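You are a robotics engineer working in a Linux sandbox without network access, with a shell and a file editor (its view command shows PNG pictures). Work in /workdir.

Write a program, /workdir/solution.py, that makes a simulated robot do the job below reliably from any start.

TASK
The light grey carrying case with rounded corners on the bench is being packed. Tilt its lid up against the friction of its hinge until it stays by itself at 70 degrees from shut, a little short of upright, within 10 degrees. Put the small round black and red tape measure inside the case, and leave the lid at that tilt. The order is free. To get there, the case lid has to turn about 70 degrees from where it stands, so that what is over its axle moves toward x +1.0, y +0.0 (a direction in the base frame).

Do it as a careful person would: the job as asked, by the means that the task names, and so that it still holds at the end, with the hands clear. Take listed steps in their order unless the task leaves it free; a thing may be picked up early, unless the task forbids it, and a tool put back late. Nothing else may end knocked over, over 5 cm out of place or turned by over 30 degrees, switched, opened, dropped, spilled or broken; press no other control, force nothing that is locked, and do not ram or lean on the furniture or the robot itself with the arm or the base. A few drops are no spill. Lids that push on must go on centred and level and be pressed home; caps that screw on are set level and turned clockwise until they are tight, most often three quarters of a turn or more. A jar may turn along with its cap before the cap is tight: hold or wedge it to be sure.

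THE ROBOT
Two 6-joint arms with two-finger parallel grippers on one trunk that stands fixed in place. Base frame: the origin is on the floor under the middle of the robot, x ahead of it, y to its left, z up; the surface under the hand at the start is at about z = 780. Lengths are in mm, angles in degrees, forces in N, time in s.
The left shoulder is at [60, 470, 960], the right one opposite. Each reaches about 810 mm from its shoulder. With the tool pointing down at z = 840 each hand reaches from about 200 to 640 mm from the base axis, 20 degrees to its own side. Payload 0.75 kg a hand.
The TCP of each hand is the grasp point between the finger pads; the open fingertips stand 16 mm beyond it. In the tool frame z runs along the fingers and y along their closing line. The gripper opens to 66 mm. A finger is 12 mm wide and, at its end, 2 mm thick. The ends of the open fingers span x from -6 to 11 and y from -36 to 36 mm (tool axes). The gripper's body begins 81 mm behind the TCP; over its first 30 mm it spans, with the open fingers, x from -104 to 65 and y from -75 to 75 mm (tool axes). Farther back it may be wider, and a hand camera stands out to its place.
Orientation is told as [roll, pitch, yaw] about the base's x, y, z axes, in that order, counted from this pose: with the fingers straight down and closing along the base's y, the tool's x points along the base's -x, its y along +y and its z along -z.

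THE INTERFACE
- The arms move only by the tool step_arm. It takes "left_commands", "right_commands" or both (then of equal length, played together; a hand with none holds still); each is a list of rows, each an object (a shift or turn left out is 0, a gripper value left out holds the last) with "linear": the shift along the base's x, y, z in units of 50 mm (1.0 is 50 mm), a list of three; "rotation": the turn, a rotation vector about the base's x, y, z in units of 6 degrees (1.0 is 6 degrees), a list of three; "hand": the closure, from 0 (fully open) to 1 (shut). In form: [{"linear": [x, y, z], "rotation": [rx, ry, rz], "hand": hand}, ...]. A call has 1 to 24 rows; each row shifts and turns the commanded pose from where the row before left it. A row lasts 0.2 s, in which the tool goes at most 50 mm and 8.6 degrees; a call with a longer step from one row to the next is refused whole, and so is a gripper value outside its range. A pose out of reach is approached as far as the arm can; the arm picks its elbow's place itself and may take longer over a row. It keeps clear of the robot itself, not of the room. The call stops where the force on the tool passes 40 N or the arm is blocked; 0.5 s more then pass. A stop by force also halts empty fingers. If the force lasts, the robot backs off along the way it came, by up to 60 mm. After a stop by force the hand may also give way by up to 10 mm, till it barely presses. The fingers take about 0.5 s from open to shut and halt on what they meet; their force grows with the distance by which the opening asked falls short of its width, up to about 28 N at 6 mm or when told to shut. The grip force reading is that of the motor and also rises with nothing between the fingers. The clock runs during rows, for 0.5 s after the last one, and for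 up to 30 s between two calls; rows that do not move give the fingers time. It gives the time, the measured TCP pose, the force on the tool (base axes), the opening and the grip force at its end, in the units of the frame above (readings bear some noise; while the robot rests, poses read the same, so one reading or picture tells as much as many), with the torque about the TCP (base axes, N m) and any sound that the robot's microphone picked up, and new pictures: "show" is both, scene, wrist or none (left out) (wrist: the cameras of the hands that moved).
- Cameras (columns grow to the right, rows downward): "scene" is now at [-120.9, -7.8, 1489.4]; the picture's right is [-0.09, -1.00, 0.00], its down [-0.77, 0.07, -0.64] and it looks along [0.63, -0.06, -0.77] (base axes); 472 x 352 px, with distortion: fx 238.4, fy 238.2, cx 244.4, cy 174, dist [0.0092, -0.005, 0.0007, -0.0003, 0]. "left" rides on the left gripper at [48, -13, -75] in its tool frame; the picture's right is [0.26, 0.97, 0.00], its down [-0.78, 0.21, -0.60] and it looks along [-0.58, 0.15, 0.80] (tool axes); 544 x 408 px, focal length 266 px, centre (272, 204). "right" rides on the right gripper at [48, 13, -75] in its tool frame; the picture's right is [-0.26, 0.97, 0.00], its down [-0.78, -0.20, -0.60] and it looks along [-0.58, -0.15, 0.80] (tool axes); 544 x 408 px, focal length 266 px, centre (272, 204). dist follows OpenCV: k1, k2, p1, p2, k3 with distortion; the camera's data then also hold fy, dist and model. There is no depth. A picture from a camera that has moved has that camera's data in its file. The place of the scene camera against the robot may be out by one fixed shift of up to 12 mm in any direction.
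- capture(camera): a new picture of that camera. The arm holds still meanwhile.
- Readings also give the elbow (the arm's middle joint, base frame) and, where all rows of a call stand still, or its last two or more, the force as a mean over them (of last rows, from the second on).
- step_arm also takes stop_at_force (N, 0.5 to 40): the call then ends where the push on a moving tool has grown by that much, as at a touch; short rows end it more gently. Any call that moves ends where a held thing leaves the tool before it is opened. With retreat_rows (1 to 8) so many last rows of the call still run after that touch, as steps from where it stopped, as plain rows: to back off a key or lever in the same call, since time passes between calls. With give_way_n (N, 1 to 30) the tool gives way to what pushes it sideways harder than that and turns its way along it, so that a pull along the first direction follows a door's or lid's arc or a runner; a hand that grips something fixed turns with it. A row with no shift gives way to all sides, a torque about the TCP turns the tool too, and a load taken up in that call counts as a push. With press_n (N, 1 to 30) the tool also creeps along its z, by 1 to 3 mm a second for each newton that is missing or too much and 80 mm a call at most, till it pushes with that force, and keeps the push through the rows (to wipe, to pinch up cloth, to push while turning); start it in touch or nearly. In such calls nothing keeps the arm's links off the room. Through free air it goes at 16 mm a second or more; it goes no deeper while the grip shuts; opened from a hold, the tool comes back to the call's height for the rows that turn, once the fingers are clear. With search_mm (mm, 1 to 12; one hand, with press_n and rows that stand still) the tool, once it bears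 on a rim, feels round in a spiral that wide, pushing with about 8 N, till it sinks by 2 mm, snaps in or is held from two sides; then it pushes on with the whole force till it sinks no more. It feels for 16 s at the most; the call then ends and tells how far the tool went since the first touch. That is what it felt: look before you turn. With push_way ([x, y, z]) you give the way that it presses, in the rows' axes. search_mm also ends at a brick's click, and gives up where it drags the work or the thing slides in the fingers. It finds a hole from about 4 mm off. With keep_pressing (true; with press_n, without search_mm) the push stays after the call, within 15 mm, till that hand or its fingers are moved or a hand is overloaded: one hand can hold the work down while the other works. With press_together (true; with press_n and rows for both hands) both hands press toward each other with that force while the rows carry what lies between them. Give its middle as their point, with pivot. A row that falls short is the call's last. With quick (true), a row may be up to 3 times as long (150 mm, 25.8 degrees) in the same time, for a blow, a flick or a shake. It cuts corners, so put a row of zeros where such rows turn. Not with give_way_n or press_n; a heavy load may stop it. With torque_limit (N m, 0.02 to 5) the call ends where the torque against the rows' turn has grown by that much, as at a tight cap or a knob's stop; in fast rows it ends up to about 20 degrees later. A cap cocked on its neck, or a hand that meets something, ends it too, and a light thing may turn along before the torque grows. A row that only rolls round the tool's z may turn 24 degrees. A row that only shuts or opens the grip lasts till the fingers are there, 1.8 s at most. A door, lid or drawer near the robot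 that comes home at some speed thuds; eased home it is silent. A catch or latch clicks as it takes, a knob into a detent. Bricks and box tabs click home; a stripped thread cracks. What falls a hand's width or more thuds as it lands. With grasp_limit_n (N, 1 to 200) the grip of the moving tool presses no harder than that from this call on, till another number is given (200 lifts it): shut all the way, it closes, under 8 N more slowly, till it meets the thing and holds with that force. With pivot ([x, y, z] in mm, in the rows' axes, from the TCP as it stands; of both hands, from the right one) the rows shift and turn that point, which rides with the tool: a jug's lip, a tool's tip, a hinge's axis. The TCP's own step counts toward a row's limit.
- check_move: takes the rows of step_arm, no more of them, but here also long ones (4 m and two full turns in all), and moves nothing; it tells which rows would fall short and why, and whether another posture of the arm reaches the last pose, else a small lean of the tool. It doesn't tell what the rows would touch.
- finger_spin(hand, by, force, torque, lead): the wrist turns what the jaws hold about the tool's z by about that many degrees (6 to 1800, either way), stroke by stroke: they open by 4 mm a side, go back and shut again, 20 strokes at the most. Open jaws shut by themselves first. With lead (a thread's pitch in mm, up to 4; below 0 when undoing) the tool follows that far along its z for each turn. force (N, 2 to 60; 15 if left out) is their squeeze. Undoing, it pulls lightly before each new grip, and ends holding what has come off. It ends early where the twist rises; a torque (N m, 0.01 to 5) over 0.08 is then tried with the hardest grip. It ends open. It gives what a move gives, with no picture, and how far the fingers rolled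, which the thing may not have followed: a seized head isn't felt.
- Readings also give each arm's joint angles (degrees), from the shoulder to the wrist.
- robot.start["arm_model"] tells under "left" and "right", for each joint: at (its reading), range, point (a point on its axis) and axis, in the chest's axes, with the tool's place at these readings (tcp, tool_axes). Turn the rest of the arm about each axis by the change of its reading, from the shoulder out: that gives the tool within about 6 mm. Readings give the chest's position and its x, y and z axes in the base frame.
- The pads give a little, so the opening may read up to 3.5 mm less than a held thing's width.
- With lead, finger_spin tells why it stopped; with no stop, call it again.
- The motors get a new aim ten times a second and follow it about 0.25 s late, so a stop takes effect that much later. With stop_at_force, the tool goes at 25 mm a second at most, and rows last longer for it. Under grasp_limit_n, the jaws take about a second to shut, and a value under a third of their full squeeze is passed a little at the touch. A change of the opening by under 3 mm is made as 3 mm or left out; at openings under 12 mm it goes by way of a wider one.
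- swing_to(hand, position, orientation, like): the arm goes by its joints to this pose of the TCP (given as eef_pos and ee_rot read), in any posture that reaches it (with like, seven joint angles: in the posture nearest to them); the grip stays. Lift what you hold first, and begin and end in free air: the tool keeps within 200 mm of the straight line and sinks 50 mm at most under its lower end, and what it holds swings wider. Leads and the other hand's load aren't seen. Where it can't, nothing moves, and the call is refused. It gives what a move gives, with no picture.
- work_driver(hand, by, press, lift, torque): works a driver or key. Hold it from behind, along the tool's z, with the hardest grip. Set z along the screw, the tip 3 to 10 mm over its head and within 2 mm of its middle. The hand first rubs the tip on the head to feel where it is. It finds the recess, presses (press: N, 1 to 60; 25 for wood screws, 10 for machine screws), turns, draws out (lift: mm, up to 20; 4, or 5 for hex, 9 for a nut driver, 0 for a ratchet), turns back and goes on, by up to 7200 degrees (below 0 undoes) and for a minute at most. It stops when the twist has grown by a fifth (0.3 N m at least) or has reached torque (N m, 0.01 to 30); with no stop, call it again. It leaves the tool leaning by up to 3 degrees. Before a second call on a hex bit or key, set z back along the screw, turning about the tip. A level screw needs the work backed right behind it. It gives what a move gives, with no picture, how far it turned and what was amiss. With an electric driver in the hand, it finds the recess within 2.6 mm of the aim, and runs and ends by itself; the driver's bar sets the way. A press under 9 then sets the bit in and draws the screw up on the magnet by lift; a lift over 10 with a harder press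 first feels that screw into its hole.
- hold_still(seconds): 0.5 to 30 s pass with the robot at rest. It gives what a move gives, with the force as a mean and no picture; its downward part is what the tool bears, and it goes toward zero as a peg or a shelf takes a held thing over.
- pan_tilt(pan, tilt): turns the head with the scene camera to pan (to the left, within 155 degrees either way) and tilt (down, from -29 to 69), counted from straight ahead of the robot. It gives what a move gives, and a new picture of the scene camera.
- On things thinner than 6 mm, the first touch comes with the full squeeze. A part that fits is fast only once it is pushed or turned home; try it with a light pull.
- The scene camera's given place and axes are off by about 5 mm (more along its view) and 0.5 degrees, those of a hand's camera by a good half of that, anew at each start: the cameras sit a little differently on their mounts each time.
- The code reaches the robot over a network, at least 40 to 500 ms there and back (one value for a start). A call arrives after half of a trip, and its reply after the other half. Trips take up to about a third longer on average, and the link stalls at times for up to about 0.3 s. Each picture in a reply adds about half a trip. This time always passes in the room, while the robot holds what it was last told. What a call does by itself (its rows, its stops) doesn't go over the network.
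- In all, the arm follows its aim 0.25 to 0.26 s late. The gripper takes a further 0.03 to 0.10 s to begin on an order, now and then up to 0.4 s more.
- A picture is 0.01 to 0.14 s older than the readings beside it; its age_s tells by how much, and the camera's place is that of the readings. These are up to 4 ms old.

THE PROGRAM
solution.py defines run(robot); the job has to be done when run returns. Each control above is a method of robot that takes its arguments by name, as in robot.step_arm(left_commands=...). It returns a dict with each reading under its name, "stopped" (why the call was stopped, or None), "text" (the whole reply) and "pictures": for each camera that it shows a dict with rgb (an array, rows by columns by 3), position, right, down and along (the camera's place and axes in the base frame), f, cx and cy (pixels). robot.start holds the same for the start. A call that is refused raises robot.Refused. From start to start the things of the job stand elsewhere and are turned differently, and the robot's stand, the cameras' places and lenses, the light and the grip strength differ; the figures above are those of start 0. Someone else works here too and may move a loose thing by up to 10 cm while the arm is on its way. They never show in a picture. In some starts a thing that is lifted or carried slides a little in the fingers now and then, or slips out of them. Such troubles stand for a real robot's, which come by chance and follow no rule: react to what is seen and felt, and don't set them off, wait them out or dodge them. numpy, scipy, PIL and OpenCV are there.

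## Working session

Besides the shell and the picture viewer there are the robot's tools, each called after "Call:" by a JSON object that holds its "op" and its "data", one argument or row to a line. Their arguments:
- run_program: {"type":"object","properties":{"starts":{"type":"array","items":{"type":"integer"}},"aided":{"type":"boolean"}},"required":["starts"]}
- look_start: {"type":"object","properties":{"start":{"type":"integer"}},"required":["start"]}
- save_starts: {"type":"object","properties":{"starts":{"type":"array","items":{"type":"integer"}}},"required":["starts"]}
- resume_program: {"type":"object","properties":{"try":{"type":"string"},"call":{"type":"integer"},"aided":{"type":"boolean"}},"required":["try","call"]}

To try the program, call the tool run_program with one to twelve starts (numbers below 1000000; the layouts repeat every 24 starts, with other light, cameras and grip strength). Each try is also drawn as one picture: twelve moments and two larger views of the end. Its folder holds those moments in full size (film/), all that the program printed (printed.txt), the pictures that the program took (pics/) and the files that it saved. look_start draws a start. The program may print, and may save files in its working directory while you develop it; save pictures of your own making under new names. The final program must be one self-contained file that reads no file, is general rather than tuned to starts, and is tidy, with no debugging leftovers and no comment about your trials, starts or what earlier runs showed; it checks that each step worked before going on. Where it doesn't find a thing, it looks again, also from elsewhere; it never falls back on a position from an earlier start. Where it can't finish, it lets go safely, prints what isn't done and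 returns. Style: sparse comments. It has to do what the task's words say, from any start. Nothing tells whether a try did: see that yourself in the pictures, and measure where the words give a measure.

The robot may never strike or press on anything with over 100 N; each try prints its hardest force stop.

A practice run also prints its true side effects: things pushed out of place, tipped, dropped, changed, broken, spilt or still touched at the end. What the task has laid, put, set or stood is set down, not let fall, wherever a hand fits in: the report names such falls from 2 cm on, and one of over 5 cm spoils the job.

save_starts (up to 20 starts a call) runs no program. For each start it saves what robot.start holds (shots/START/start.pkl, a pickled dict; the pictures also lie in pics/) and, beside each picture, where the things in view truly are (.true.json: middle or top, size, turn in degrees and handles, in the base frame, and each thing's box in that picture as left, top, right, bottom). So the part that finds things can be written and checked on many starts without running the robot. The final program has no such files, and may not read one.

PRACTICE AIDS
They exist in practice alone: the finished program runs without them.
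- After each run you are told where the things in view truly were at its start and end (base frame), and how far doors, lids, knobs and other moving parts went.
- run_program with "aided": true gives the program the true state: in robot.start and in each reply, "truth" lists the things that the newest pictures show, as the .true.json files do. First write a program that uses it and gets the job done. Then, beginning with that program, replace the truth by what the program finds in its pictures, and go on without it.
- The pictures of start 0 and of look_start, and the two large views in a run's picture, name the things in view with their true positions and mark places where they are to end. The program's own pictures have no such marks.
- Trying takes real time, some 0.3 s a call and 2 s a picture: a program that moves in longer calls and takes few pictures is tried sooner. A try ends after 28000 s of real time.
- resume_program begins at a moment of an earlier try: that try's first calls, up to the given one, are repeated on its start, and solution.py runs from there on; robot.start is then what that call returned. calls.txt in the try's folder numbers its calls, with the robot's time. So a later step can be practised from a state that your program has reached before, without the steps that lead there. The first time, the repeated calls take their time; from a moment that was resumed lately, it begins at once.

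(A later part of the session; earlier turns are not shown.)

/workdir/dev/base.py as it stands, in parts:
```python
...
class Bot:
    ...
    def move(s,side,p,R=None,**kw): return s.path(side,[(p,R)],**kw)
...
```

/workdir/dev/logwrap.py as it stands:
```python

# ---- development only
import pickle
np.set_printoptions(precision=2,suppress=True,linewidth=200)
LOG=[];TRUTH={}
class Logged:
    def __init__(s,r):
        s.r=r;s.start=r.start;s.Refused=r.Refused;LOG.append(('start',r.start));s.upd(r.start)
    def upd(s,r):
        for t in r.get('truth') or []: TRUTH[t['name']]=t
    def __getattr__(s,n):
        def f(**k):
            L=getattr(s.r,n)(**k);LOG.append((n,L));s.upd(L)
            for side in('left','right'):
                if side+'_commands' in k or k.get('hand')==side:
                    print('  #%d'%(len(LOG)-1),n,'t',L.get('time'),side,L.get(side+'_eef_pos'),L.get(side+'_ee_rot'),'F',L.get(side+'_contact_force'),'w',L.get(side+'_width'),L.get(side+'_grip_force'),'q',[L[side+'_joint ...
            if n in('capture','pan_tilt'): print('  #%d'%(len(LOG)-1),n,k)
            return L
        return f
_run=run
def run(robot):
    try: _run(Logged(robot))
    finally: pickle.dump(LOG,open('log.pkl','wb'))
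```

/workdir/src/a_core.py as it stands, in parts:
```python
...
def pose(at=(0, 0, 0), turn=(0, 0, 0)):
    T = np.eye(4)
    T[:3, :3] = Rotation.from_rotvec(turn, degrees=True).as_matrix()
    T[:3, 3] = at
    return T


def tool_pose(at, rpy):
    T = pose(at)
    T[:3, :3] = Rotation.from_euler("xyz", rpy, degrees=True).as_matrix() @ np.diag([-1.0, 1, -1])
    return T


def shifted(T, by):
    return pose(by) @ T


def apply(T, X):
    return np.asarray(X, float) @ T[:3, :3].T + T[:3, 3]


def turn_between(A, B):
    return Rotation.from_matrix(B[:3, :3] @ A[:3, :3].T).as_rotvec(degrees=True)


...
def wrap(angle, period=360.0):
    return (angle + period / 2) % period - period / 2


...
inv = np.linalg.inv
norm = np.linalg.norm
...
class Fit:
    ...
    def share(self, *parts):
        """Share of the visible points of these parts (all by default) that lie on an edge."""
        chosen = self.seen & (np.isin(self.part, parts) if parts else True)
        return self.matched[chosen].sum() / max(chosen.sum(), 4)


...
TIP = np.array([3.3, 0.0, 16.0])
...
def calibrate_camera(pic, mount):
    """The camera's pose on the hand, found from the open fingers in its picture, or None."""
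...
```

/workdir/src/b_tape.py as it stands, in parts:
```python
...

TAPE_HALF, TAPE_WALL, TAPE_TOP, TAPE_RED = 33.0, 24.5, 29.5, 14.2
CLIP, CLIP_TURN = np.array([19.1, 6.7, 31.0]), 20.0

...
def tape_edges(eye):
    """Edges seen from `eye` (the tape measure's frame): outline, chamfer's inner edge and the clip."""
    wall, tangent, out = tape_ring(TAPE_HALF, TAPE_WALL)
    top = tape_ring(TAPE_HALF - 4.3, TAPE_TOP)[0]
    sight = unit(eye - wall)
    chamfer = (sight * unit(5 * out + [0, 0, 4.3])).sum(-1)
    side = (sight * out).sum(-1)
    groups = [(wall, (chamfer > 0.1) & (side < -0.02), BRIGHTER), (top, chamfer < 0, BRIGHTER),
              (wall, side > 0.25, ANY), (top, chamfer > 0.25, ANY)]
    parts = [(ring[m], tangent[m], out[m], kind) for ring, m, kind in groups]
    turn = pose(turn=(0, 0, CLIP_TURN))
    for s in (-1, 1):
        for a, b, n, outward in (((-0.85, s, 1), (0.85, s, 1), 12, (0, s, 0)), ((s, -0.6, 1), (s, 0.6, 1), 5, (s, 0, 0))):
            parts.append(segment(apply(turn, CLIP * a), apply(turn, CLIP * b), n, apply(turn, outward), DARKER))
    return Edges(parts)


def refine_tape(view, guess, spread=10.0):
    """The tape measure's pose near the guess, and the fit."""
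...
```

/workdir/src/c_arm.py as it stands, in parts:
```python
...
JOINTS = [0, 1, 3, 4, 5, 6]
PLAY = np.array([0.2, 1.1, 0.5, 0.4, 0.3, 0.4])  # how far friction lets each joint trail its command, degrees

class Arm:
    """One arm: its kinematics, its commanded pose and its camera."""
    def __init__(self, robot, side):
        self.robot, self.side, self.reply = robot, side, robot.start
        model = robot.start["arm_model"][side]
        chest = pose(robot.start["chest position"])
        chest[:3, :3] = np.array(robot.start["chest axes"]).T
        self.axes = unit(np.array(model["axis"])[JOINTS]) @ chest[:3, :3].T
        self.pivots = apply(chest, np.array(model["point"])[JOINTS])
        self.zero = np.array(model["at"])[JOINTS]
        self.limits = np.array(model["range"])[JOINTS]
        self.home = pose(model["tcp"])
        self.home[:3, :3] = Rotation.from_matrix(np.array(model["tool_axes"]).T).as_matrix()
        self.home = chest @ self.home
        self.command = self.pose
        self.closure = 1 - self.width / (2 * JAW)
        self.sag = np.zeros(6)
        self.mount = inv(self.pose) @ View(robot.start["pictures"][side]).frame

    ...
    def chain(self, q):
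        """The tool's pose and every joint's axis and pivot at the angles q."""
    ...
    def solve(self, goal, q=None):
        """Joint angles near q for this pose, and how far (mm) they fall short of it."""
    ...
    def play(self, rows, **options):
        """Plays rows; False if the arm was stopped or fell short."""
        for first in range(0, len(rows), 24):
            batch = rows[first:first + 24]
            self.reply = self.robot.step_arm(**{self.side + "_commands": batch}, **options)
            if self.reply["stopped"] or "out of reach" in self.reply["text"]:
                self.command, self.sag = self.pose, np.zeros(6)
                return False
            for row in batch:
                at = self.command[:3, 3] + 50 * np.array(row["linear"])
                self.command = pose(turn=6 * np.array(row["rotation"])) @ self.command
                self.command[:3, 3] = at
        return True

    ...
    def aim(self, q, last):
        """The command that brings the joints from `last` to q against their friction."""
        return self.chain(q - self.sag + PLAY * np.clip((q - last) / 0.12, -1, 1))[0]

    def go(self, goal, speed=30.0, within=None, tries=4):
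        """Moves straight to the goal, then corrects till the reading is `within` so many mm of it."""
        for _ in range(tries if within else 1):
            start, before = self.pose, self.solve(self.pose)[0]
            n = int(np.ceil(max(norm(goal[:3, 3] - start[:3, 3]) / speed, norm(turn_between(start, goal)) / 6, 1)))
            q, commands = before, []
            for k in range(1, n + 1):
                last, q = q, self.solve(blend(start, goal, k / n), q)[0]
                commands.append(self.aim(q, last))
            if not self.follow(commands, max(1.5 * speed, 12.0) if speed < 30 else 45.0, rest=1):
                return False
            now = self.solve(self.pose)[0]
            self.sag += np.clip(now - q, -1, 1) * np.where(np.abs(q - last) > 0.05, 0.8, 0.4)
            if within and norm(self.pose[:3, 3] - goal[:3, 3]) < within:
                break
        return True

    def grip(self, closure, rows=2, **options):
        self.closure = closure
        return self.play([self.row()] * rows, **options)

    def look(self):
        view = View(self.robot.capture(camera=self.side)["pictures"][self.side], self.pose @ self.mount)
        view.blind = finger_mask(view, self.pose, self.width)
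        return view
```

View /workdir/dev/v.png

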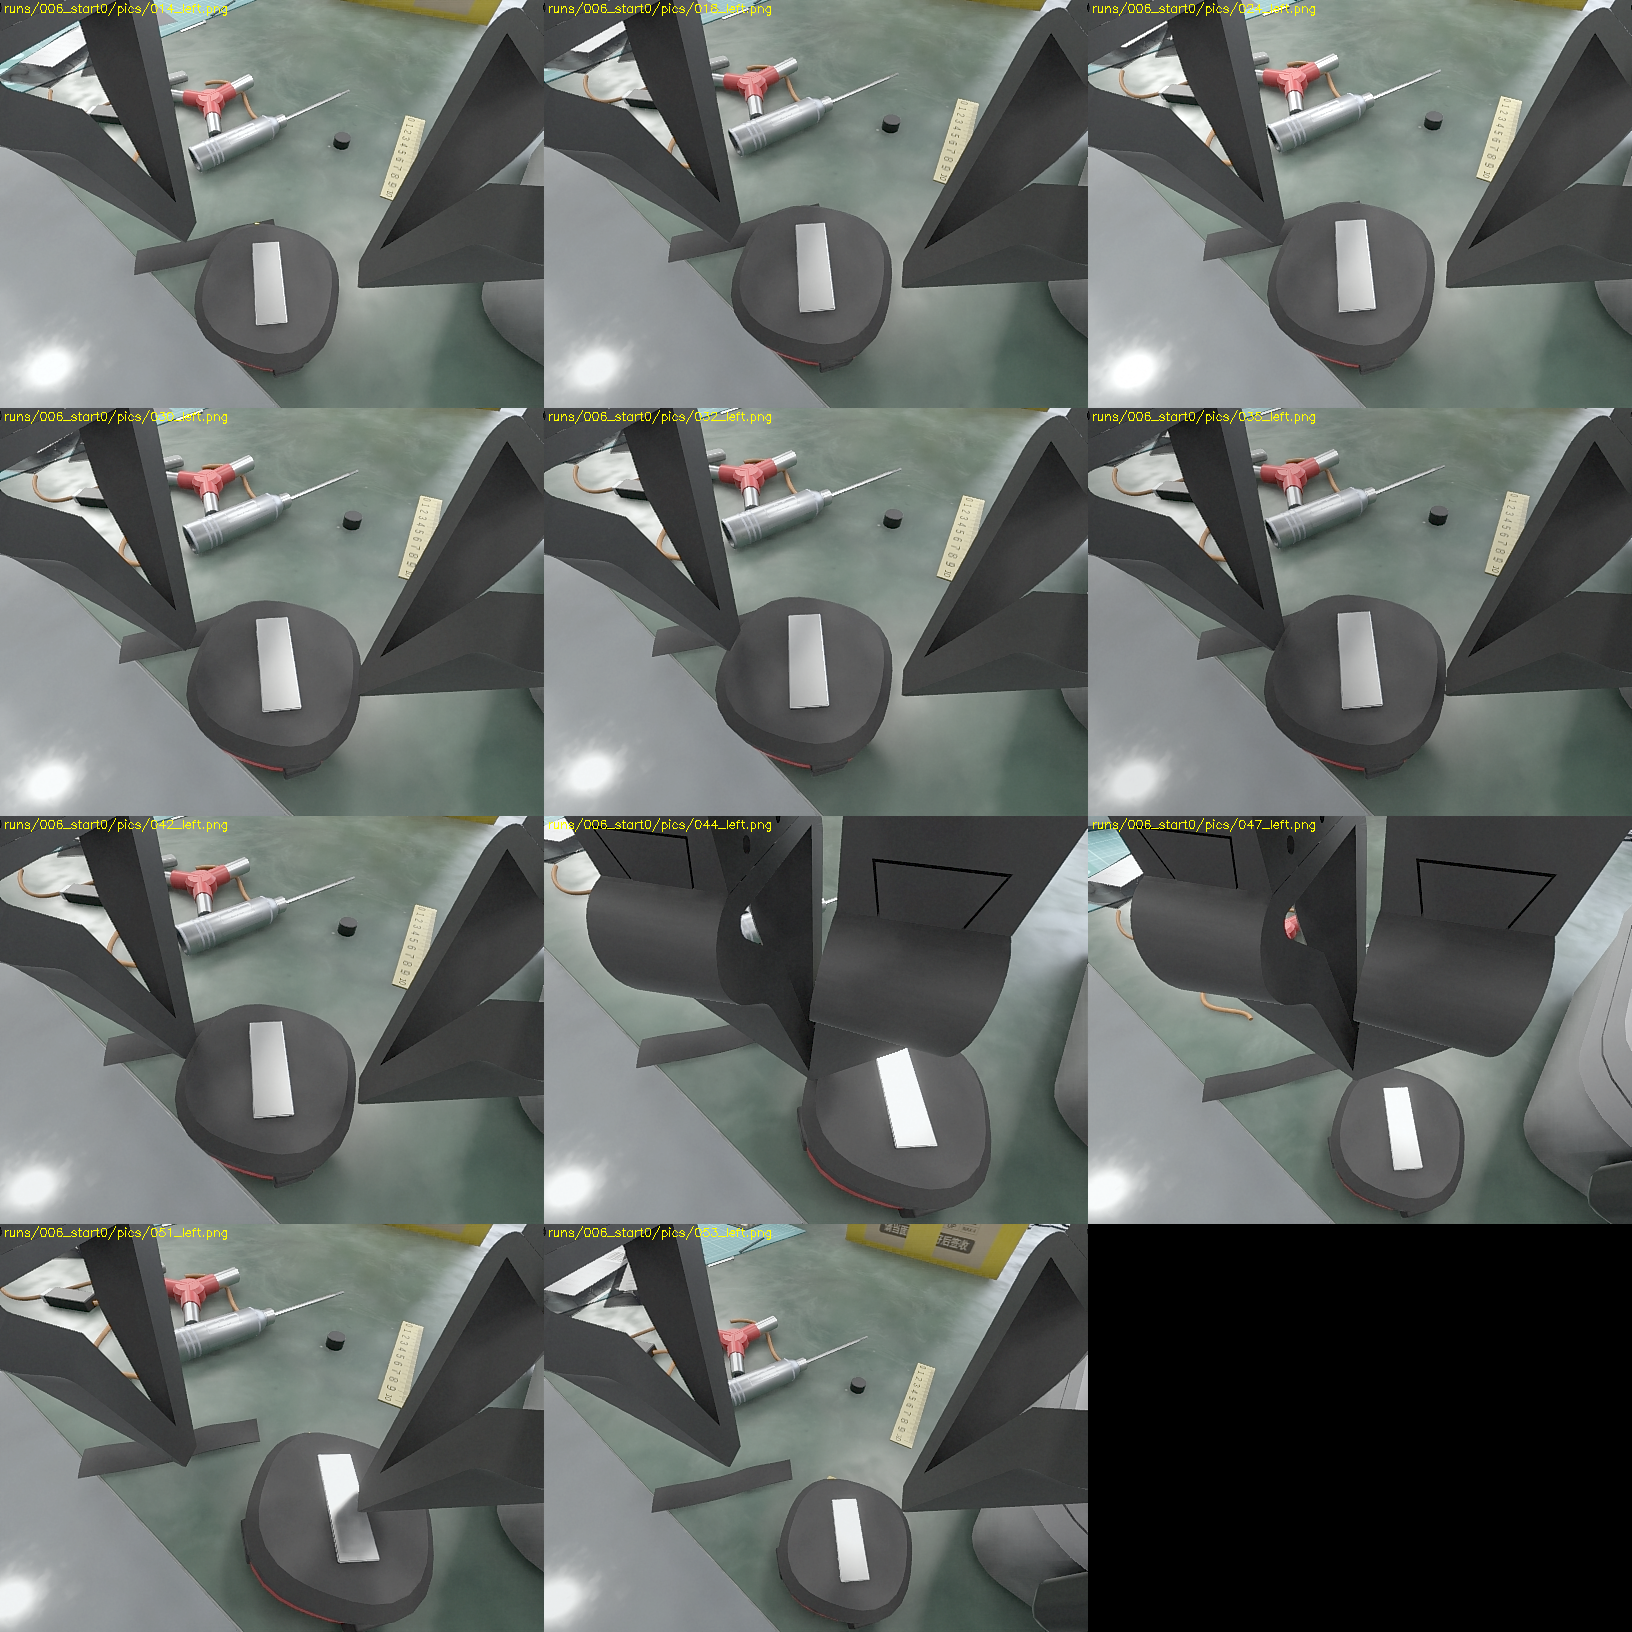

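```bash
cd /workdir; python3 - <<'E'
import re
s=open('src/b_tape.py').read()
s=s.replace("33.0, 24.5, 29.5, 14.2","34.5, 25.6, 30.8, 14.8").replace("[19.1, 6.7, 31.0]","[20.0, 7.0, 32.4]").replace("TAPE_HALF - 4.3","TAPE_HALF - 4.5")
open('src/b_tape.py','w').write(s)
s=open('src/c_arm.py').read()
s=s.replace("PLAY = np.array([0.2, 1.1, 0.5, 0.4, 0.3, 0.4])","PLAY = np.array([0.18, 1.0, 0.4, 0.15, 0.25, 0.15])")
s=s.replace("        self.sag = np.zeros(6)\n","        self.slack = np.c_[np.zeros(6), PLAY]\n        self.doubt = np.array([np.diag([0.5, 0.15]) ** 2] * 6)\n")
s=s.replace("self.command, self.sag = self.pose, np.zeros(6)","self.command = self.pose")
s=s.replace("""        return self.chain(q - self.sag + PLAY * np.clip((q - last) / 0.12, -1, 1))[0]
""","""        sag, play = self.slack.T
        return self.chain(q - sag + play * np.clip((q - last) / 0.1, -1, 1))[0]

    def learn(self, before, way):
        \"\"\"Updates each joint's sag and play from how far it trails after a free move.\"\"\"
        q = self.solve(self.pose)[0]
        trail = q - self.solve(self.command)[0]
        for j in range(6):
            self.doubt[j] += np.diag([0.003 + 0.0005 * norm(q - before) ** 2, 0.0003])
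            if abs(way[j]) > 0.1 and (q[j] - before[j]) * np.sign(way[j]) > 0.1:
                h = np.array([1, -np.sign(way[j])])
                gain = self.doubt[j] @ h / (h @ self.doubt[j] @ h + 0.01)
                self.slack[j] += gain * np.clip(trail[j] - h @ self.slack[j], -1.5, 1.5)
                self.doubt[j] -= np.outer(gain, h @ self.doubt[j])
""")
s=s.replace("""            now = self.solve(self.pose)[0]
            self.sag += np.clip(now - q, -1, 1) * np.where(np.abs(q - last) > 0.05, 0.8, 0.4)
""","""            if free:
                self.learn(before, q - last)
""").replace("within=None, tries=4)","within=None, tries=4, free=True)")
open('src/c_arm.py','w').write(s)
s=open('dev/logwrap.py').read()
s=s.replace("LOG.append((n,L))","LOG.append(((n,k),L))")
open('dev/logwrap.py','w').write(s)
E
cat > dev/e5.py <<'E'
def run(robot):
    a=Arm(robot,'left')
    a.mount=calibrate_camera(robot.start['pictures']['left'],a.mount)
    t=TRUTH['tape measure'];tape=pose(t['centre'][:2]+[780],(0,0,wrap(t['yaw'],180)))
    def grasp(h,e): return tape@tool_pose((-e,0,h),(0,0,0))@pose(-TIP)
    def see(keep=True):
        nonlocal tape
        v=a.look();T,fit=refine_tape(v,tape)
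        if fit.share()>.5 and keep: tape=T
        L=inv(T)@a.pose;t=TRUTH['tape measure']
        print('tape',T[:3,3],round(fit.share(),2),'tip in tape',apply(L,TIP),'turn',turn_between(tool_pose((0,0,0),(0,0,0)),L),t['centre'],t['yaw'],t['tilt'])
    a.go(grasp(110,20));see()
    for h in (70,42):
        g=grasp(h,34);print('goal',h,g[:3,3]);a.go(g,speed=8,within=1.0);see()
        print(a.slack.T)
    g=grasp(7,34);print('goal',g[:3,3]);a.go(g,speed=6,within=1.5);see()
    for k in range(9):
        g=g@pose((-4,0,0));print('goal',g[:3,3]);a.go(g,speed=4);see()
    a.grip(1,4);see()
    a.go(shifted(a.pose,(0,0,25)),speed=10);tape=shifted(tape,(0,0,25));see()
    a.go(shifted(a.pose,(0,0,-25)),speed=10);tape=shifted(tape,(0,0,-25));a.grip(0,4);see()
    print(a.slack.T)
E
cat src/a_core.py src/b_tape.py src/c_arm.py dev/e5.py dev/logwrap.py > solution.py
```

```text
(no output)
```

Call:
{"op": "run_program", "data": {
  "starts": [0],
  "aided": true
}}

```text
start 0: the program ran to its end; ended at 53 s after 42 calls; force stops 0; side effects: tape measure is still touched; picture: runs/007_start0/film.png
truly, at the start (base frame, mm): case lid middle [492.0, -90.0, 894.0], turned to -0.0 degrees (shut 0.0, open 105.0); tape measure middle [337.0, 144.0, 795.0], turned -155.0 degrees; regulator lead middle [370.0, 407.0, 782.0]; receiver module middle [371.0, 368.0, 784.0], turned 120.0 degrees; antistatic bag middle [431.0, 540.0, 786.0], turned 180.0 degrees; antistatic bag middle [460.0, 497.0, 788.0], turned 180.0 degrees; grey carrying case middle [483.0, -90.0, 824.0], turned 0.0 degrees; voltage regulator middle [447.0, 376.0, 784.0], turned 160.0 degrees; receiver lead middle [365.0, 302.0, 782.0]
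truly, at the end (base frame, mm): case lid middle [492.0, -90.0, 894.0], turned to -0.0 degrees (shut 0.0, open 105.0); tape measure middle [352.0, 156.0, 795.0], turned -152.0 degrees; battery strap middle [342.0, 204.0, 781.0], its own corners [[389.0, 197.0, 781.0], [304.0, 227.0, 781.0], [296.0, 213.0, 779.0], [382.0, 182.0, 781.0]], 100% lying open; silver hex driver middle [462.0, 234.0, 790.0], turned -14.0 degrees; rubber bung middle [479.0, 182.0, 784.0], turned 180.0 degrees; receiver lead middle [365.0, 302.0, 782.0]; short ruler middle [504.0, 134.0, 781.0], turned -166.0 degrees; three-way socket wrench middle [439.0, 316.0, 788.0], turned 112.0 degrees; servo lead middle [473.0, 303.0, 782.0]; receiver module middle [371.0, 368.0, 784.0], turned 120.0 degrees; voltage regulator middle [447.0, 376.0, 784.0], turned 160.0 degrees; regulator lead middle [370.0, 407.0, 782.0]; grey carrying case middle [483.0, -90.0, 824.0], turned 0.0 degrees; antistatic bag middle [460.0, 497.0, 788.0], turned 180.0 degrees; antistatic bag middle [431.0, 540.0, 786.0], turned 180.0 degrees
truly, parts that move: case lid turns from 0 (shut) to 105 (open) degrees: -0 at the start, -0 to -0 on the way, -0 at the end
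8 tip in tape [-13.85   0.23   8.44] turn [-0.21  0.21 -1.14] [338.0, 144.0, 795.0] -154.0 0
goal [333.11 145.65 804.01]
  #28 step_arm t 36.1 left [331.3, 143.9, 804.7] [0.9, -0.6, 25.6] F [-0.3, -5.2, 6.6] w 65.9 0.3 q [50.6, 28.5, 101.0, -1.0, 51.2, 76.7]  
  #29 capture {'camera': 'left'}
tape [340.46 148.88 780.98] 0.98 tip in tape [-13.43   0.28   7.88] turn [-0.37  0.22 -1.65] [339.0, 145.0, 795.0] -154.0 0
goal [336.71 147.37 804.07]
  #30 step_arm t 38.1 left [336.4, 147.6, 804.3] [1.1, -0.8, 25.5] F [-12.4, 9.4, 4.3] w 65.9 0.1 q [49.9, 28.7, 100.9, -1.2, 51.3, 76.1]  
  #31 capture {'camera': 'left'}
tape [345.39 152.57 781.  ] 0.96 tip in tape [-13.23   0.27   7.44] turn [-0.29 -0.03 -1.73] [344.0, 149.0, 795.0] -154.0 0
goal [340.32 149.1  804.13]
  #32 step_arm t 40.3 left [340.3, 148.7, 804.0] [1.1, -0.7, 25.3] F [-11.2, 9.2, 3.2] w 65.9 0.0 q [49.4, 28.9, 100.4, -1.2, 51.5, 75.4]  
  #33 capture {'camera': 'left'}
tape [349.14 153.58 780.96] 1.0 tip in tape [-13.1    0.31   7.15] turn [-0.28 -0.06 -2.05] [348.0, 150.0, 795.0] -153.0 0
goal [343.93 150.82 804.19]
  #34 step_arm t 42.3 left [345.3, 152.4, 803.8] [1.2, -0.9, 25.9] F [-8.4, 7.0, 2.9] w 65.9 0.0 q [48.6, 29.0, 100.2, -1.5, 51.7, 75.4]  
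  #35 capture {'camera': 'left'}
tape [354.17 157.46 780.64] 1.0 tip in tape [-13.14   0.38   7.28] turn [-0.22 -0.16 -2.33] [353.0, 154.0, 795.0] -153.0 0
  #36 step_arm t 44.7 left [345.9, 152.5, 804.0] [1.2, -1.0, 25.8] F [-4.1, 3.9, 2.7] w 65.5 25.7 q [48.6, 29.0, 100.2, -1.6, 51.6, 75.4]  
  #37 capture {'camera': 'left'}
tape [354.79 157.46 780.84] 0.99 tip in tape [-13.08   0.41   7.29] turn [-0.17 -0.19 -2.16] [353.0, 154.0, 796.0] -153.0 0
  #38 step_arm t 47.2 left [345.9, 153.9, 824.5] [1.9, -0.9, 25.9] F [-0.9, 0.5, -11.4] w 65.5 26.5 q [48.5, 27.0, 99.1, -1.6, 55.6, 75.3]  
  #39 capture {'camera': 'left'}
tape [354.57 159.13 801.38] 0.92 tip in tape [-13.04   0.38   7.24] turn [-0.24 -0.23 -2.18] [353.0, 155.0, 816.0] -153.0 1
  #40 step_arm t 49.8 left [344.9, 154.7, 804.0] [1.9, -0.8, 26.0] F [1.1, -2.4, 16.6] w 65.1 26.7 q [48.5, 29.2, 100.0, -1.6, 52.5, 75.5]  
  #41 step_arm t 52.3 left [344.9, 154.5, 803.8] [1.8, -0.8, 26.0] F [4.4, -5.7, 1.6] w 65.9 0.1 q [48.5, 29.1, 100.0, -1.6, 52.4, 75.5]  
  #42 capture {'camera': 'left'}
tape [353.75 159.66 780.79] 1.0 tip in tape [-13.19   0.5    7.17] turn [ 0.43 -0.   -2.52] [352.0, 156.0, 795.0] -152.0 0
[[ 0.58  0.54  0.48 -0.8   0.63  0.77]
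 [ 0.21  1.45  0.33  0.1   0.25  0.18]]
```

```bash
cd /workdir; ls; ls src dev runs; cat src/a_core.py
```

```text
dev
pics
runs
shots
solution.py
src
start0
dev:
V.pkl
base.py
cam.py
crop.py
e1.py
e2.py
e3.py
e4.py
e5.py
fing.pkl
kin.py
logwrap.py
m0.png
m1.png
mont.py
summ.py
t1.py
t2.py
t3.py
t4.py
t5.py
t6.py
t7.py
t8.py
v.png
v2.png

runs:
003_start0
004_start0
005_start0
006_start0
007_start0

src:
a_core.py
b_tape.py
c_arm.py
"""Tilts the case lid up to 70 degrees and puts the tape measure into the case."""
import cv2
import numpy as np
from scipy.ndimage import map_coordinates
from scipy.spatial.transform import Rotation

BENCH = 780.0


class Trouble(Exception):
    """A step that could not be done."""


# ---------------------------------------------------------------- poses (4 x 4, mm and degrees)

def pose(at=(0, 0, 0), turn=(0, 0, 0)):
    T = np.eye(4)
    T[:3, :3] = Rotation.from_rotvec(turn, degrees=True).as_matrix()
    T[:3, 3] = at
    return T


def tool_pose(at, rpy):
    T = pose(at)
    T[:3, :3] = Rotation.from_euler("xyz", rpy, degrees=True).as_matrix() @ np.diag([-1.0, 1, -1])
    return T


def shifted(T, by):
    return pose(by) @ T


def apply(T, X):
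    return np.asarray(X, float) @ T[:3, :3].T + T[:3, 3]


def turn_between(A, B):
    return Rotation.from_matrix(B[:3, :3] @ A[:3, :3].T).as_rotvec(degrees=True)


def blend(A, B, t):
    T = pose(turn=t * turn_between(A, B)) @ A
    T[:3, 3] = (1 - t) * A[:3, 3] + t * B[:3, 3]
    return T


def yaw_of(T):
    return np.degrees(np.arctan2(T[1, 0], T[0, 0]))


def wrap(angle, period=360.0):
    return (angle + period / 2) % period - period / 2


def unit(v):
    return v / np.maximum(np.linalg.norm(v, axis=-1, keepdims=True), 1e-9)


inv = np.linalg.inv
norm = np.linalg.norm


# ---------------------------------------------------------------- pictures and edge fitting

class View:
    """A picture with its camera; `frame` is the camera's pose."""

    def __init__(self, pic, frame=None):
        self.rgb = np.asarray(pic["rgb"])
        self.f = np.array([pic["f"], pic.get("fy", pic["f"])])
        self.centre = np.array([pic["cx"], pic["cy"]]) - 0.5
        self.dist = np.asarray(pic.get("dist", np.zeros(5)), float)
        if frame is None:
            frame = pose(pic["position"])
            axes = np.array([pic["right"], pic["down"], pic["along"]], float).T
            frame[:3, :3] = Rotation.from_matrix(axes).as_matrix()
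        self.frame = frame
        self.log = cv2.GaussianBlur(np.log(self.rgb.astype(np.float32) + 10), (0, 0), 0.7)
        self.blind = np.zeros(self.rgb.shape[:2], np.uint8)

    @property
    def eye(self):
        return self.frame[:3, 3]

    def project(self, X):
        c = (np.asarray(X, float) - self.eye) @ self.frame[:3, :3]
        depth = np.maximum(c[..., 2], 1.0)
        x, y = c[..., 0] / depth, c[..., 1] / depth
        k1, k2, p1, p2, k3 = self.dist
        r = np.minimum(x * x + y * y, 3.0)
        x, y = x * k + 2 * p1 * x * y + p2 * (r + 2 * x * x), y * k + p1 * (r + 2 * y * y) + 2 * p2 * x * y
        return np.stack([x, y], -1) * self.f + self.centre

    def sees(self, uv, margin=3):
        h, w = self.blind.shape
        inside = (uv >= margin).all(-1) & (uv < [w - margin, h - margin]).all(-1)
        px = np.clip(np.rint(uv), 0, [w - 1, h - 1]).astype(int)
        return inside & (self.blind[px[..., 1], px[..., 0]] == 0)

    def sample(self, uv):
        at = uv.reshape(-1, 2).T[::-1]
        values = [map_coordinates(self.log[..., k], at, order=1, mode="nearest") for k in range(3)]
        return np.stack(values, -1).reshape(uv.shape[:-1] + (3,))

    def contrast(self, uv, normal, kind, gap=0.8):
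        """Strength of an edge of the given kind (see Edges) at these pixels."""
        before, after = self.sample(uv - gap * normal), self.sample(uv + gap * normal)
        step = after - before
        grey = step.mean(-1)
        colour = norm(step - grey[..., None], axis=-1)
        strength = np.where(kind == ANY, np.abs(grey), np.maximum(grey * kind, 0)) + 0.5 * colour
        if (kind == LINE).any():
            sides = np.minimum(self.sample(uv - 2 * gap * normal), self.sample(uv + 2 * gap * normal))
            strength = np.where(kind == LINE, np.maximum((sides - self.sample(uv)).mean(-1), 0), strength)
        return strength


# Kinds of edge: either way, brighter or darker on the outer side, a thin dark line.
ANY, BRIGHTER, DARKER, LINE = 0, 1, -1, 2


class Edges:
    """Points on a thing's edges with their tangents, outer sides and kinds."""

    def __init__(self, parts):
        """parts: (points, tangents, outward, kind) each."""
        self.points, self.tangents, self.outward = (
            np.concatenate([np.broadcast_to(p[k], np.shape(p[0])) for p in parts]).astype(float) for k in range(3))
        self.kind = np.concatenate([np.full(len(p[0]), p[3]) for p in parts])
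        self.part = np.concatenate([np.full(len(p[0]), i) for i, p in enumerate(parts)])

    def seen_in(self, view, place):
        uv = view.project(place(self.points))
        along = unit(view.project(place(self.points + 0.2 * self.tangents)) - uv)
        normal = along[:, ::-1] * [1, -1]
        out = view.project(place(self.points + 0.2 * self.outward)) - uv
        return uv, np.where((normal * out).sum(-1, keepdims=True) < 0, -normal, normal)


def segment(a, b, n, outward, kind):
    a, b = np.array(a, float), np.array(b, float)
    return np.linspace(a, b, n), unit(b - a), np.array(outward, float), kind


class Fit:
    def __init__(self, x, edges, seen, matched, uv):
        self.x, self.part, self.seen, self.matched, self.uv = x, edges.part, seen, matched, uv

    def share(self, *parts):
        """Share of the visible points of these parts (all by default) that lie on an edge."""
        chosen = self.seen & (np.isin(self.part, parts) if parts else True)
        return self.matched[chosen].sum() / max(chosen.sum(), 4)


def fit_edges(view, edges_at, place_at, x, prior, sigma, reaches, floor=0.05):
    """Moves the parameters x till the edges lie on those in the picture.

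    edges_at(x) gives the visible Edges, place_at(x) the function that takes them to the view's frame.
    """
    x, sigma = np.array(x, float), np.array(sigma, float)
    for reach in reaches:
        edges = edges_at(x)
        uv, normal = edges.seen_in(view, place_at(x))
        offsets = np.arange(-reach, reach + 0.01, 0.25 if reach < 4 else 0.5)
        probes = uv[:, None] + offsets[:, None] * normal[:, None]
        strength = view.contrast(probes, normal[:, None], edges.kind[:, None])
        peaks = np.zeros_like(strength)
        middle = strength[:, 1:-1]
        peaks[:, 1:-1] = middle * (middle >= strength[:, 2:]) * (middle >= strength[:, :-2]) * (middle > floor)
        best = (np.sqrt(peaks) * np.exp(-0.5 * (offsets / reach) ** 2) * view.sees(probes)).argmax(1)
        seen = view.sees(uv)
        found = seen & (best > 0)
        target = probes[np.arange(len(uv)), best]

        def misses(at):
            return ((view.project(place_at(at)(edges.points)) - target) * normal).sum(-1)

        J = np.stack([(misses(x + d) - misses(x)) / 0.01 for d in 0.01 * np.eye(len(x))], -1)
        for _ in range(4):
            miss = misses(x)
            weight = found / (1 + (miss / max(0.3 * reach, 0.5)) ** 2) ** 2
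            H = J.T @ (weight[:, None] * J) + np.diag(sigma ** -2.0)
            x = x - np.linalg.solve(H, J.T @ (weight * miss) + (x - prior) / sigma ** 2)
    return Fit(x, edges, seen, found & (np.abs(misses(x)) < 0.9), view.project(place_at(x)(edges.points)))


# ---------------------------------------------------------------- the fingers, as the hand's camera sees them

JAW = 33.0
TIP = np.array([3.3, 0.0, 16.0])


def finger_edges():
    """Edges of both open fingers, in the tool frame."""
    parts = []
    for side in (-1, 1):
        for a, b, n, outward, kind in (
                ((6.0, 0.0, 15.9), (0.0, 0.0, 15.8), 5, (0, 0, 1), BRIGHTER),
                ((-2.15, 0.16, 13.7), (-18.8, 4.6, -32.9), 20, (-1, 0, 0), BRIGHTER),
                ((8.7, 3.95, 12.5), (15.6, 17.89, -20.95), 16, (1, 1, 1), BRIGHTER),
                ((0.76, 2.25, -4.5), (-14.2, 6.14, -47.5), 12, (-1, 0, 0), ANY)):
            a, b = ((np.array(p) + [0, JAW, 0]) * [1, side, 1] for p in (a, b))
            parts.append(segment(a, b, n, np.array(outward) * [1, side, 1], kind))
    return Edges(parts)


def finger_mask(view, tool, width):
    """Pixels that the fingers hide or border on."""
    outline = np.array([[8, 0, 16], [-1.5, 0, 16], [8, 2.7, 16], [-1.5, 2.7, 16], [-26, 6.5, -53], [-26, 32, -53],
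                        [21, 5.5, -41], [21, 27, -41], [24, 8, -58], [24, 33, -58], [-24, 8, -62]])
    mask = np.zeros(view.rgb.shape[:2], np.uint8)
    for side in (-1, 1):
        uv = view.project(apply(tool, (outline + [0, width / 2, 0]) * [1, side, 1]))
        cv2.fillConvexPoly(mask, cv2.convexHull(np.clip(uv, -4000, 4000).astype(np.int32)), 1)
    return cv2.dilate(mask, np.ones((7, 7), np.uint8))


def calibrate_camera(pic, mount):
    """The camera's pose on the hand, found from the open fingers in its picture, or None."""
    view, edges = View(pic, mount), finger_edges()
    grid = np.arange(-9, 9.1, 1.2)
    shifts = np.stack(np.meshgrid(grid, grid, grid), -1).reshape(-1, 3)
    normal = edges.seen_in(view, lambda X: X)[1]
    uv = view.project(edges.points + shifts[:, None])
    start = shifts[np.sqrt(view.contrast(uv, normal, edges.kind, 2.0)).mean(1).argmax()]
    fit = fit_edges(view, lambda x: edges, lambda x: lambda X: apply(pose(x[:3], x[3:]), X), np.r_[start, 0, 0, 0],
                    np.zeros(6), [8, 8, 8, 0.7, 0.7, 0.7], (5, 3, 2, 1.5))
    return inv(pose(fit.x[:3], fit.x[3:])) @ mount if fit.share() > 0.7 else None
```

```bash
cd /workdir; cat src/b_tape.py src/c_arm.py; cat dev/logwrap.py
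```

```text
# ---------------------------------------------------------------- the tape measure

TAPE_HALF, TAPE_WALL, TAPE_TOP, TAPE_RED = 34.5, 25.6, 30.8, 14.8
CLIP, CLIP_TURN = np.array([20.0, 7.0, 32.4]), 20.0


def tape_ring(half, z, n=64):
    """Points, tangents and outward normals of the rounded square outline."""
    def at(t):
        c, s = np.cos(t), np.sin(t)
        r = half * (np.abs(c) ** 2.57 + np.abs(s) ** 2.57) ** (-1 / 2.57)
        return np.stack([r * c, r * s, np.full(n, z)], -1)
    t = np.linspace(0, 2 * np.pi, n, endpoint=False)
    tangent = unit(at(t + 0.01) - at(t - 0.01))
    return at(t), tangent, np.cross(tangent, [0, 0, 1])


def tape_edges(eye):
    """Edges seen from `eye` (the tape measure's frame): outline, chamfer's inner edge and the clip."""
    wall, tangent, out = tape_ring(TAPE_HALF, TAPE_WALL)
    top = tape_ring(TAPE_HALF - 4.5, TAPE_TOP)[0]
    sight = unit(eye - wall)
    chamfer = (sight * unit(5 * out + [0, 0, 4.3])).sum(-1)
    side = (sight * out).sum(-1)
    groups = [(wall, (chamfer > 0.1) & (side < -0.02), BRIGHTER), (top, chamfer < 0, BRIGHTER),
              (wall, side > 0.25, ANY), (top, chamfer > 0.25, ANY)]
    parts = [(ring[m], tangent[m], out[m], kind) for ring, m, kind in groups]
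    turn = pose(turn=(0, 0, CLIP_TURN))
    for s in (-1, 1):
        for a, b, n, outward in (((-0.85, s, 1), (0.85, s, 1), 12, (0, s, 0)), ((s, -0.6, 1), (s, 0.6, 1), 5, (s, 0, 0))):
            parts.append(segment(apply(turn, CLIP * a), apply(turn, CLIP * b), n, apply(turn, outward), DARKER))
    return Edges(parts)


def refine_tape(view, guess, spread=10.0):
    """The tape measure's pose near the guess, and the fit."""
    def frame(x):
        return guess @ pose((0, 0, TAPE_TOP)) @ pose(x[:3], x[3:]) @ pose((0, 0, -TAPE_TOP))

    def place(x):
        T = frame(x)
        return lambda X: apply(T, X)

    edges = tape_edges(apply(inv(guess), view.eye))
    normal = edges.seen_in(view, place(np.zeros(6)))[1]
    grid = np.arange(-spread, spread + 0.1, 1.0)
    shifts = np.stack(np.meshgrid(grid, grid, [-6, 0, 6]), -1).reshape(-1, 3)
    uv = view.project(apply(guess, edges.points + shifts[:, None]))
    score = (np.sqrt(view.contrast(uv, normal, edges.kind, 1.8)) * view.sees(uv)).sum(1)
    fit = fit_edges(view, lambda x: tape_edges(apply(inv(frame(x)), view.eye)), place,
                    np.r_[shifts[score.argmax()], 0, 0, 0], np.zeros(6), [30, 30, 12, 2, 2, 20], (6, 4, 3, 2, 1.5, 1.5))
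    return frame(fit.x), fit


# ---------------------------------------------------------------- the arms

JOINTS = [0, 1, 3, 4, 5, 6]
PLAY = np.array([0.18, 1.0, 0.4, 0.15, 0.25, 0.15])  # how far friction lets each joint trail its command, degrees


class Arm:
    """One arm: its kinematics, its commanded pose and its camera."""

    def __init__(self, robot, side):
        self.robot, self.side, self.reply = robot, side, robot.start
        model = robot.start["arm_model"][side]
        chest = pose(robot.start["chest position"])
        chest[:3, :3] = np.array(robot.start["chest axes"]).T
        self.axes = unit(np.array(model["axis"])[JOINTS]) @ chest[:3, :3].T
        self.pivots = apply(chest, np.array(model["point"])[JOINTS])
        self.zero = np.array(model["at"])[JOINTS]
        self.limits = np.array(model["range"])[JOINTS]
        self.home = pose(model["tcp"])
        self.home[:3, :3] = Rotation.from_matrix(np.array(model["tool_axes"]).T).as_matrix()
        self.home = chest @ self.home
        self.command = self.pose
        self.closure = 1 - self.width / (2 * JAW)
        self.slack = np.c_[np.zeros(6), PLAY]
        self.doubt = np.array([np.diag([0.5, 0.15]) ** 2] * 6)
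        self.mount = inv(self.pose) @ View(robot.start["pictures"][side]).frame

    @property
    def pose(self):
        return tool_pose(self.reply[self.side + "_eef_pos"], self.reply[self.side + "_ee_rot"])

    @property
    def joints(self):
        return np.array(self.reply[self.side + "_joint angles"])[JOINTS]

    @property
    def width(self):
        return self.reply[self.side + "_width"]

    def chain(self, q):
        """The tool's pose and every joint's axis and pivot at the angles q."""
        T, axes, pivots = np.eye(4), [], []
        for axis, pivot, angle in zip(self.axes, self.pivots, q - self.zero):
            axes.append(T[:3, :3] @ axis)
            pivots.append(apply(T, pivot))
            turn = pose(turn=axis * angle)
            turn[:3, 3] = pivot - turn[:3, :3] @ pivot
            T = T @ turn
        return T @ self.home, np.array(axes), np.array(pivots)

    def solve(self, goal, q=None):
        """Joint angles near q for this pose, and how far (mm) they fall short of it."""
        q = self.joints if q is None else np.array(q, float)
        for _ in range(40):
            T, axes, pivots = self.chain(q)
            error = np.r_[goal[:3, 3] - T[:3, 3], 3 * turn_between(T, goal)]
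            if norm(error) < 0.02:
                break
            J = np.r_[np.radians(np.cross(axes, T[:3, 3] - pivots)).T, 3 * axes.T]
            step = np.linalg.solve(J.T @ J + 0.003 * np.eye(6), J.T @ error)
            q = np.clip(q + step * min(1, 20 / np.abs(step).max()), *self.limits.T)
        return q, norm(error)

    def play(self, rows, **options):
        """Plays rows; False if the arm was stopped or fell short."""
        for first in range(0, len(rows), 24):
            batch = rows[first:first + 24]
            self.reply = self.robot.step_arm(**{self.side + "_commands": batch}, **options)
            if self.reply["stopped"] or "out of reach" in self.reply["text"]:
                self.command = self.pose
                return False
            for row in batch:
                at = self.command[:3, 3] + 50 * np.array(row["linear"])
                self.command = pose(turn=6 * np.array(row["rotation"])) @ self.command
                self.command[:3, 3] = at
        return True

    def row(self, shift=(0, 0, 0), turn=(0, 0, 0)):
        return {"linear": [float(v) / 50 for v in shift], "rotation": [float(v) / 6 for v in turn],
                "hand": float(np.clip(self.closure, 0, 1))}

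    def follow(self, poses, speed=30.0, rest=0, **options):
        """Commands straight moves through the poses; speed in mm a row."""
        rows, last = [], self.command
        for goal in poses:
            shift, turn = goal[:3, 3] - last[:3, 3], turn_between(last, goal)
            n = int(np.ceil(max(norm(shift) / speed, norm(turn) / min(7.0, speed), 1)))
            rows += [self.row(shift / n, turn / n)] * n
            last = goal
        return self.play(rows + [self.row()] * rest, **options)

    def aim(self, q, last):
        """The command that brings the joints from `last` to q against their friction."""
        sag, play = self.slack.T
        return self.chain(q - sag + play * np.clip((q - last) / 0.1, -1, 1))[0]

    def learn(self, before, way):
        """Updates each joint's sag and play from how far it trails after a free move."""
        q = self.solve(self.pose)[0]
        trail = q - self.solve(self.command)[0]
        for j in range(6):
            self.doubt[j] += np.diag([0.003 + 0.0005 * norm(q - before) ** 2, 0.0003])
            if abs(way[j]) > 0.1 and (q[j] - before[j]) * np.sign(way[j]) > 0.1:
                h = np.array([1, -np.sign(way[j])])
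                gain = self.doubt[j] @ h / (h @ self.doubt[j] @ h + 0.01)
                self.slack[j] += gain * np.clip(trail[j] - h @ self.slack[j], -1.5, 1.5)
                self.doubt[j] -= np.outer(gain, h @ self.doubt[j])

    def go(self, goal, speed=30.0, within=None, tries=4, free=True):
        """Moves straight to the goal, then corrects till the reading is `within` so many mm of it."""
        for _ in range(tries if within else 1):
            start, before = self.pose, self.solve(self.pose)[0]
            n = int(np.ceil(max(norm(goal[:3, 3] - start[:3, 3]) / speed, norm(turn_between(start, goal)) / 6, 1)))
            q, commands = before, []
            for k in range(1, n + 1):
                last, q = q, self.solve(blend(start, goal, k / n), q)[0]
                commands.append(self.aim(q, last))
            if not self.follow(commands, max(1.5 * speed, 12.0) if speed < 30 else 45.0, rest=1):
                return False
            if free:
                self.learn(before, q - last)
            if within and norm(self.pose[:3, 3] - goal[:3, 3]) < within:
                break
        return True

    def grip(self, closure, rows=2, **options):
        self.closure = closure
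        return self.play([self.row()] * rows, **options)

    def look(self):
        view = View(self.robot.capture(camera=self.side)["pictures"][self.side], self.pose @ self.mount)
        view.blind = finger_mask(view, self.pose, self.width)
        return view



# ---- development only
import pickle
np.set_printoptions(precision=2,suppress=True,linewidth=200)
LOG=[];TRUTH={}
class Logged:
    def __init__(s,r):
        s.r=r;s.start=r.start;s.Refused=r.Refused;LOG.append(('start',r.start));s.upd(r.start)
    def upd(s,r):
        for t in r.get('truth') or []: TRUTH[t['name']]=t
    def __getattr__(s,n):
        def f(**k):
            L=getattr(s.r,n)(**k);LOG.append(((n,k),L));s.upd(L)
            for side in('left','right'):
                if side+'_commands' in k or k.get('hand')==side:
                    print('  #%d'%(len(LOG)-1),n,'t',L.get('time'),side,L.get(side+'_eef_pos'),L.get(side+'_ee_rot'),'F',L.get(side+'_contact_force'),'w',L.get(side+'_width'),L.get(side+'_grip_force'),'q',[L[side+'_joint angles'][i] for i in JOINTS],L['stopped'] or '',[l for l in L['text'].split('\n') if not l.startswith(('left_','right_','time','chest','head','left joints','right joints'))] or '')
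            if n in('capture','pan_tilt'): print('  #%d'%(len(LOG)-1),n,k)
            return L
        return f
_run=run
def run(robot):
    try: _run(Logged(robot))
    finally: pickle.dump(LOG,open('log.pkl','wb'))
```

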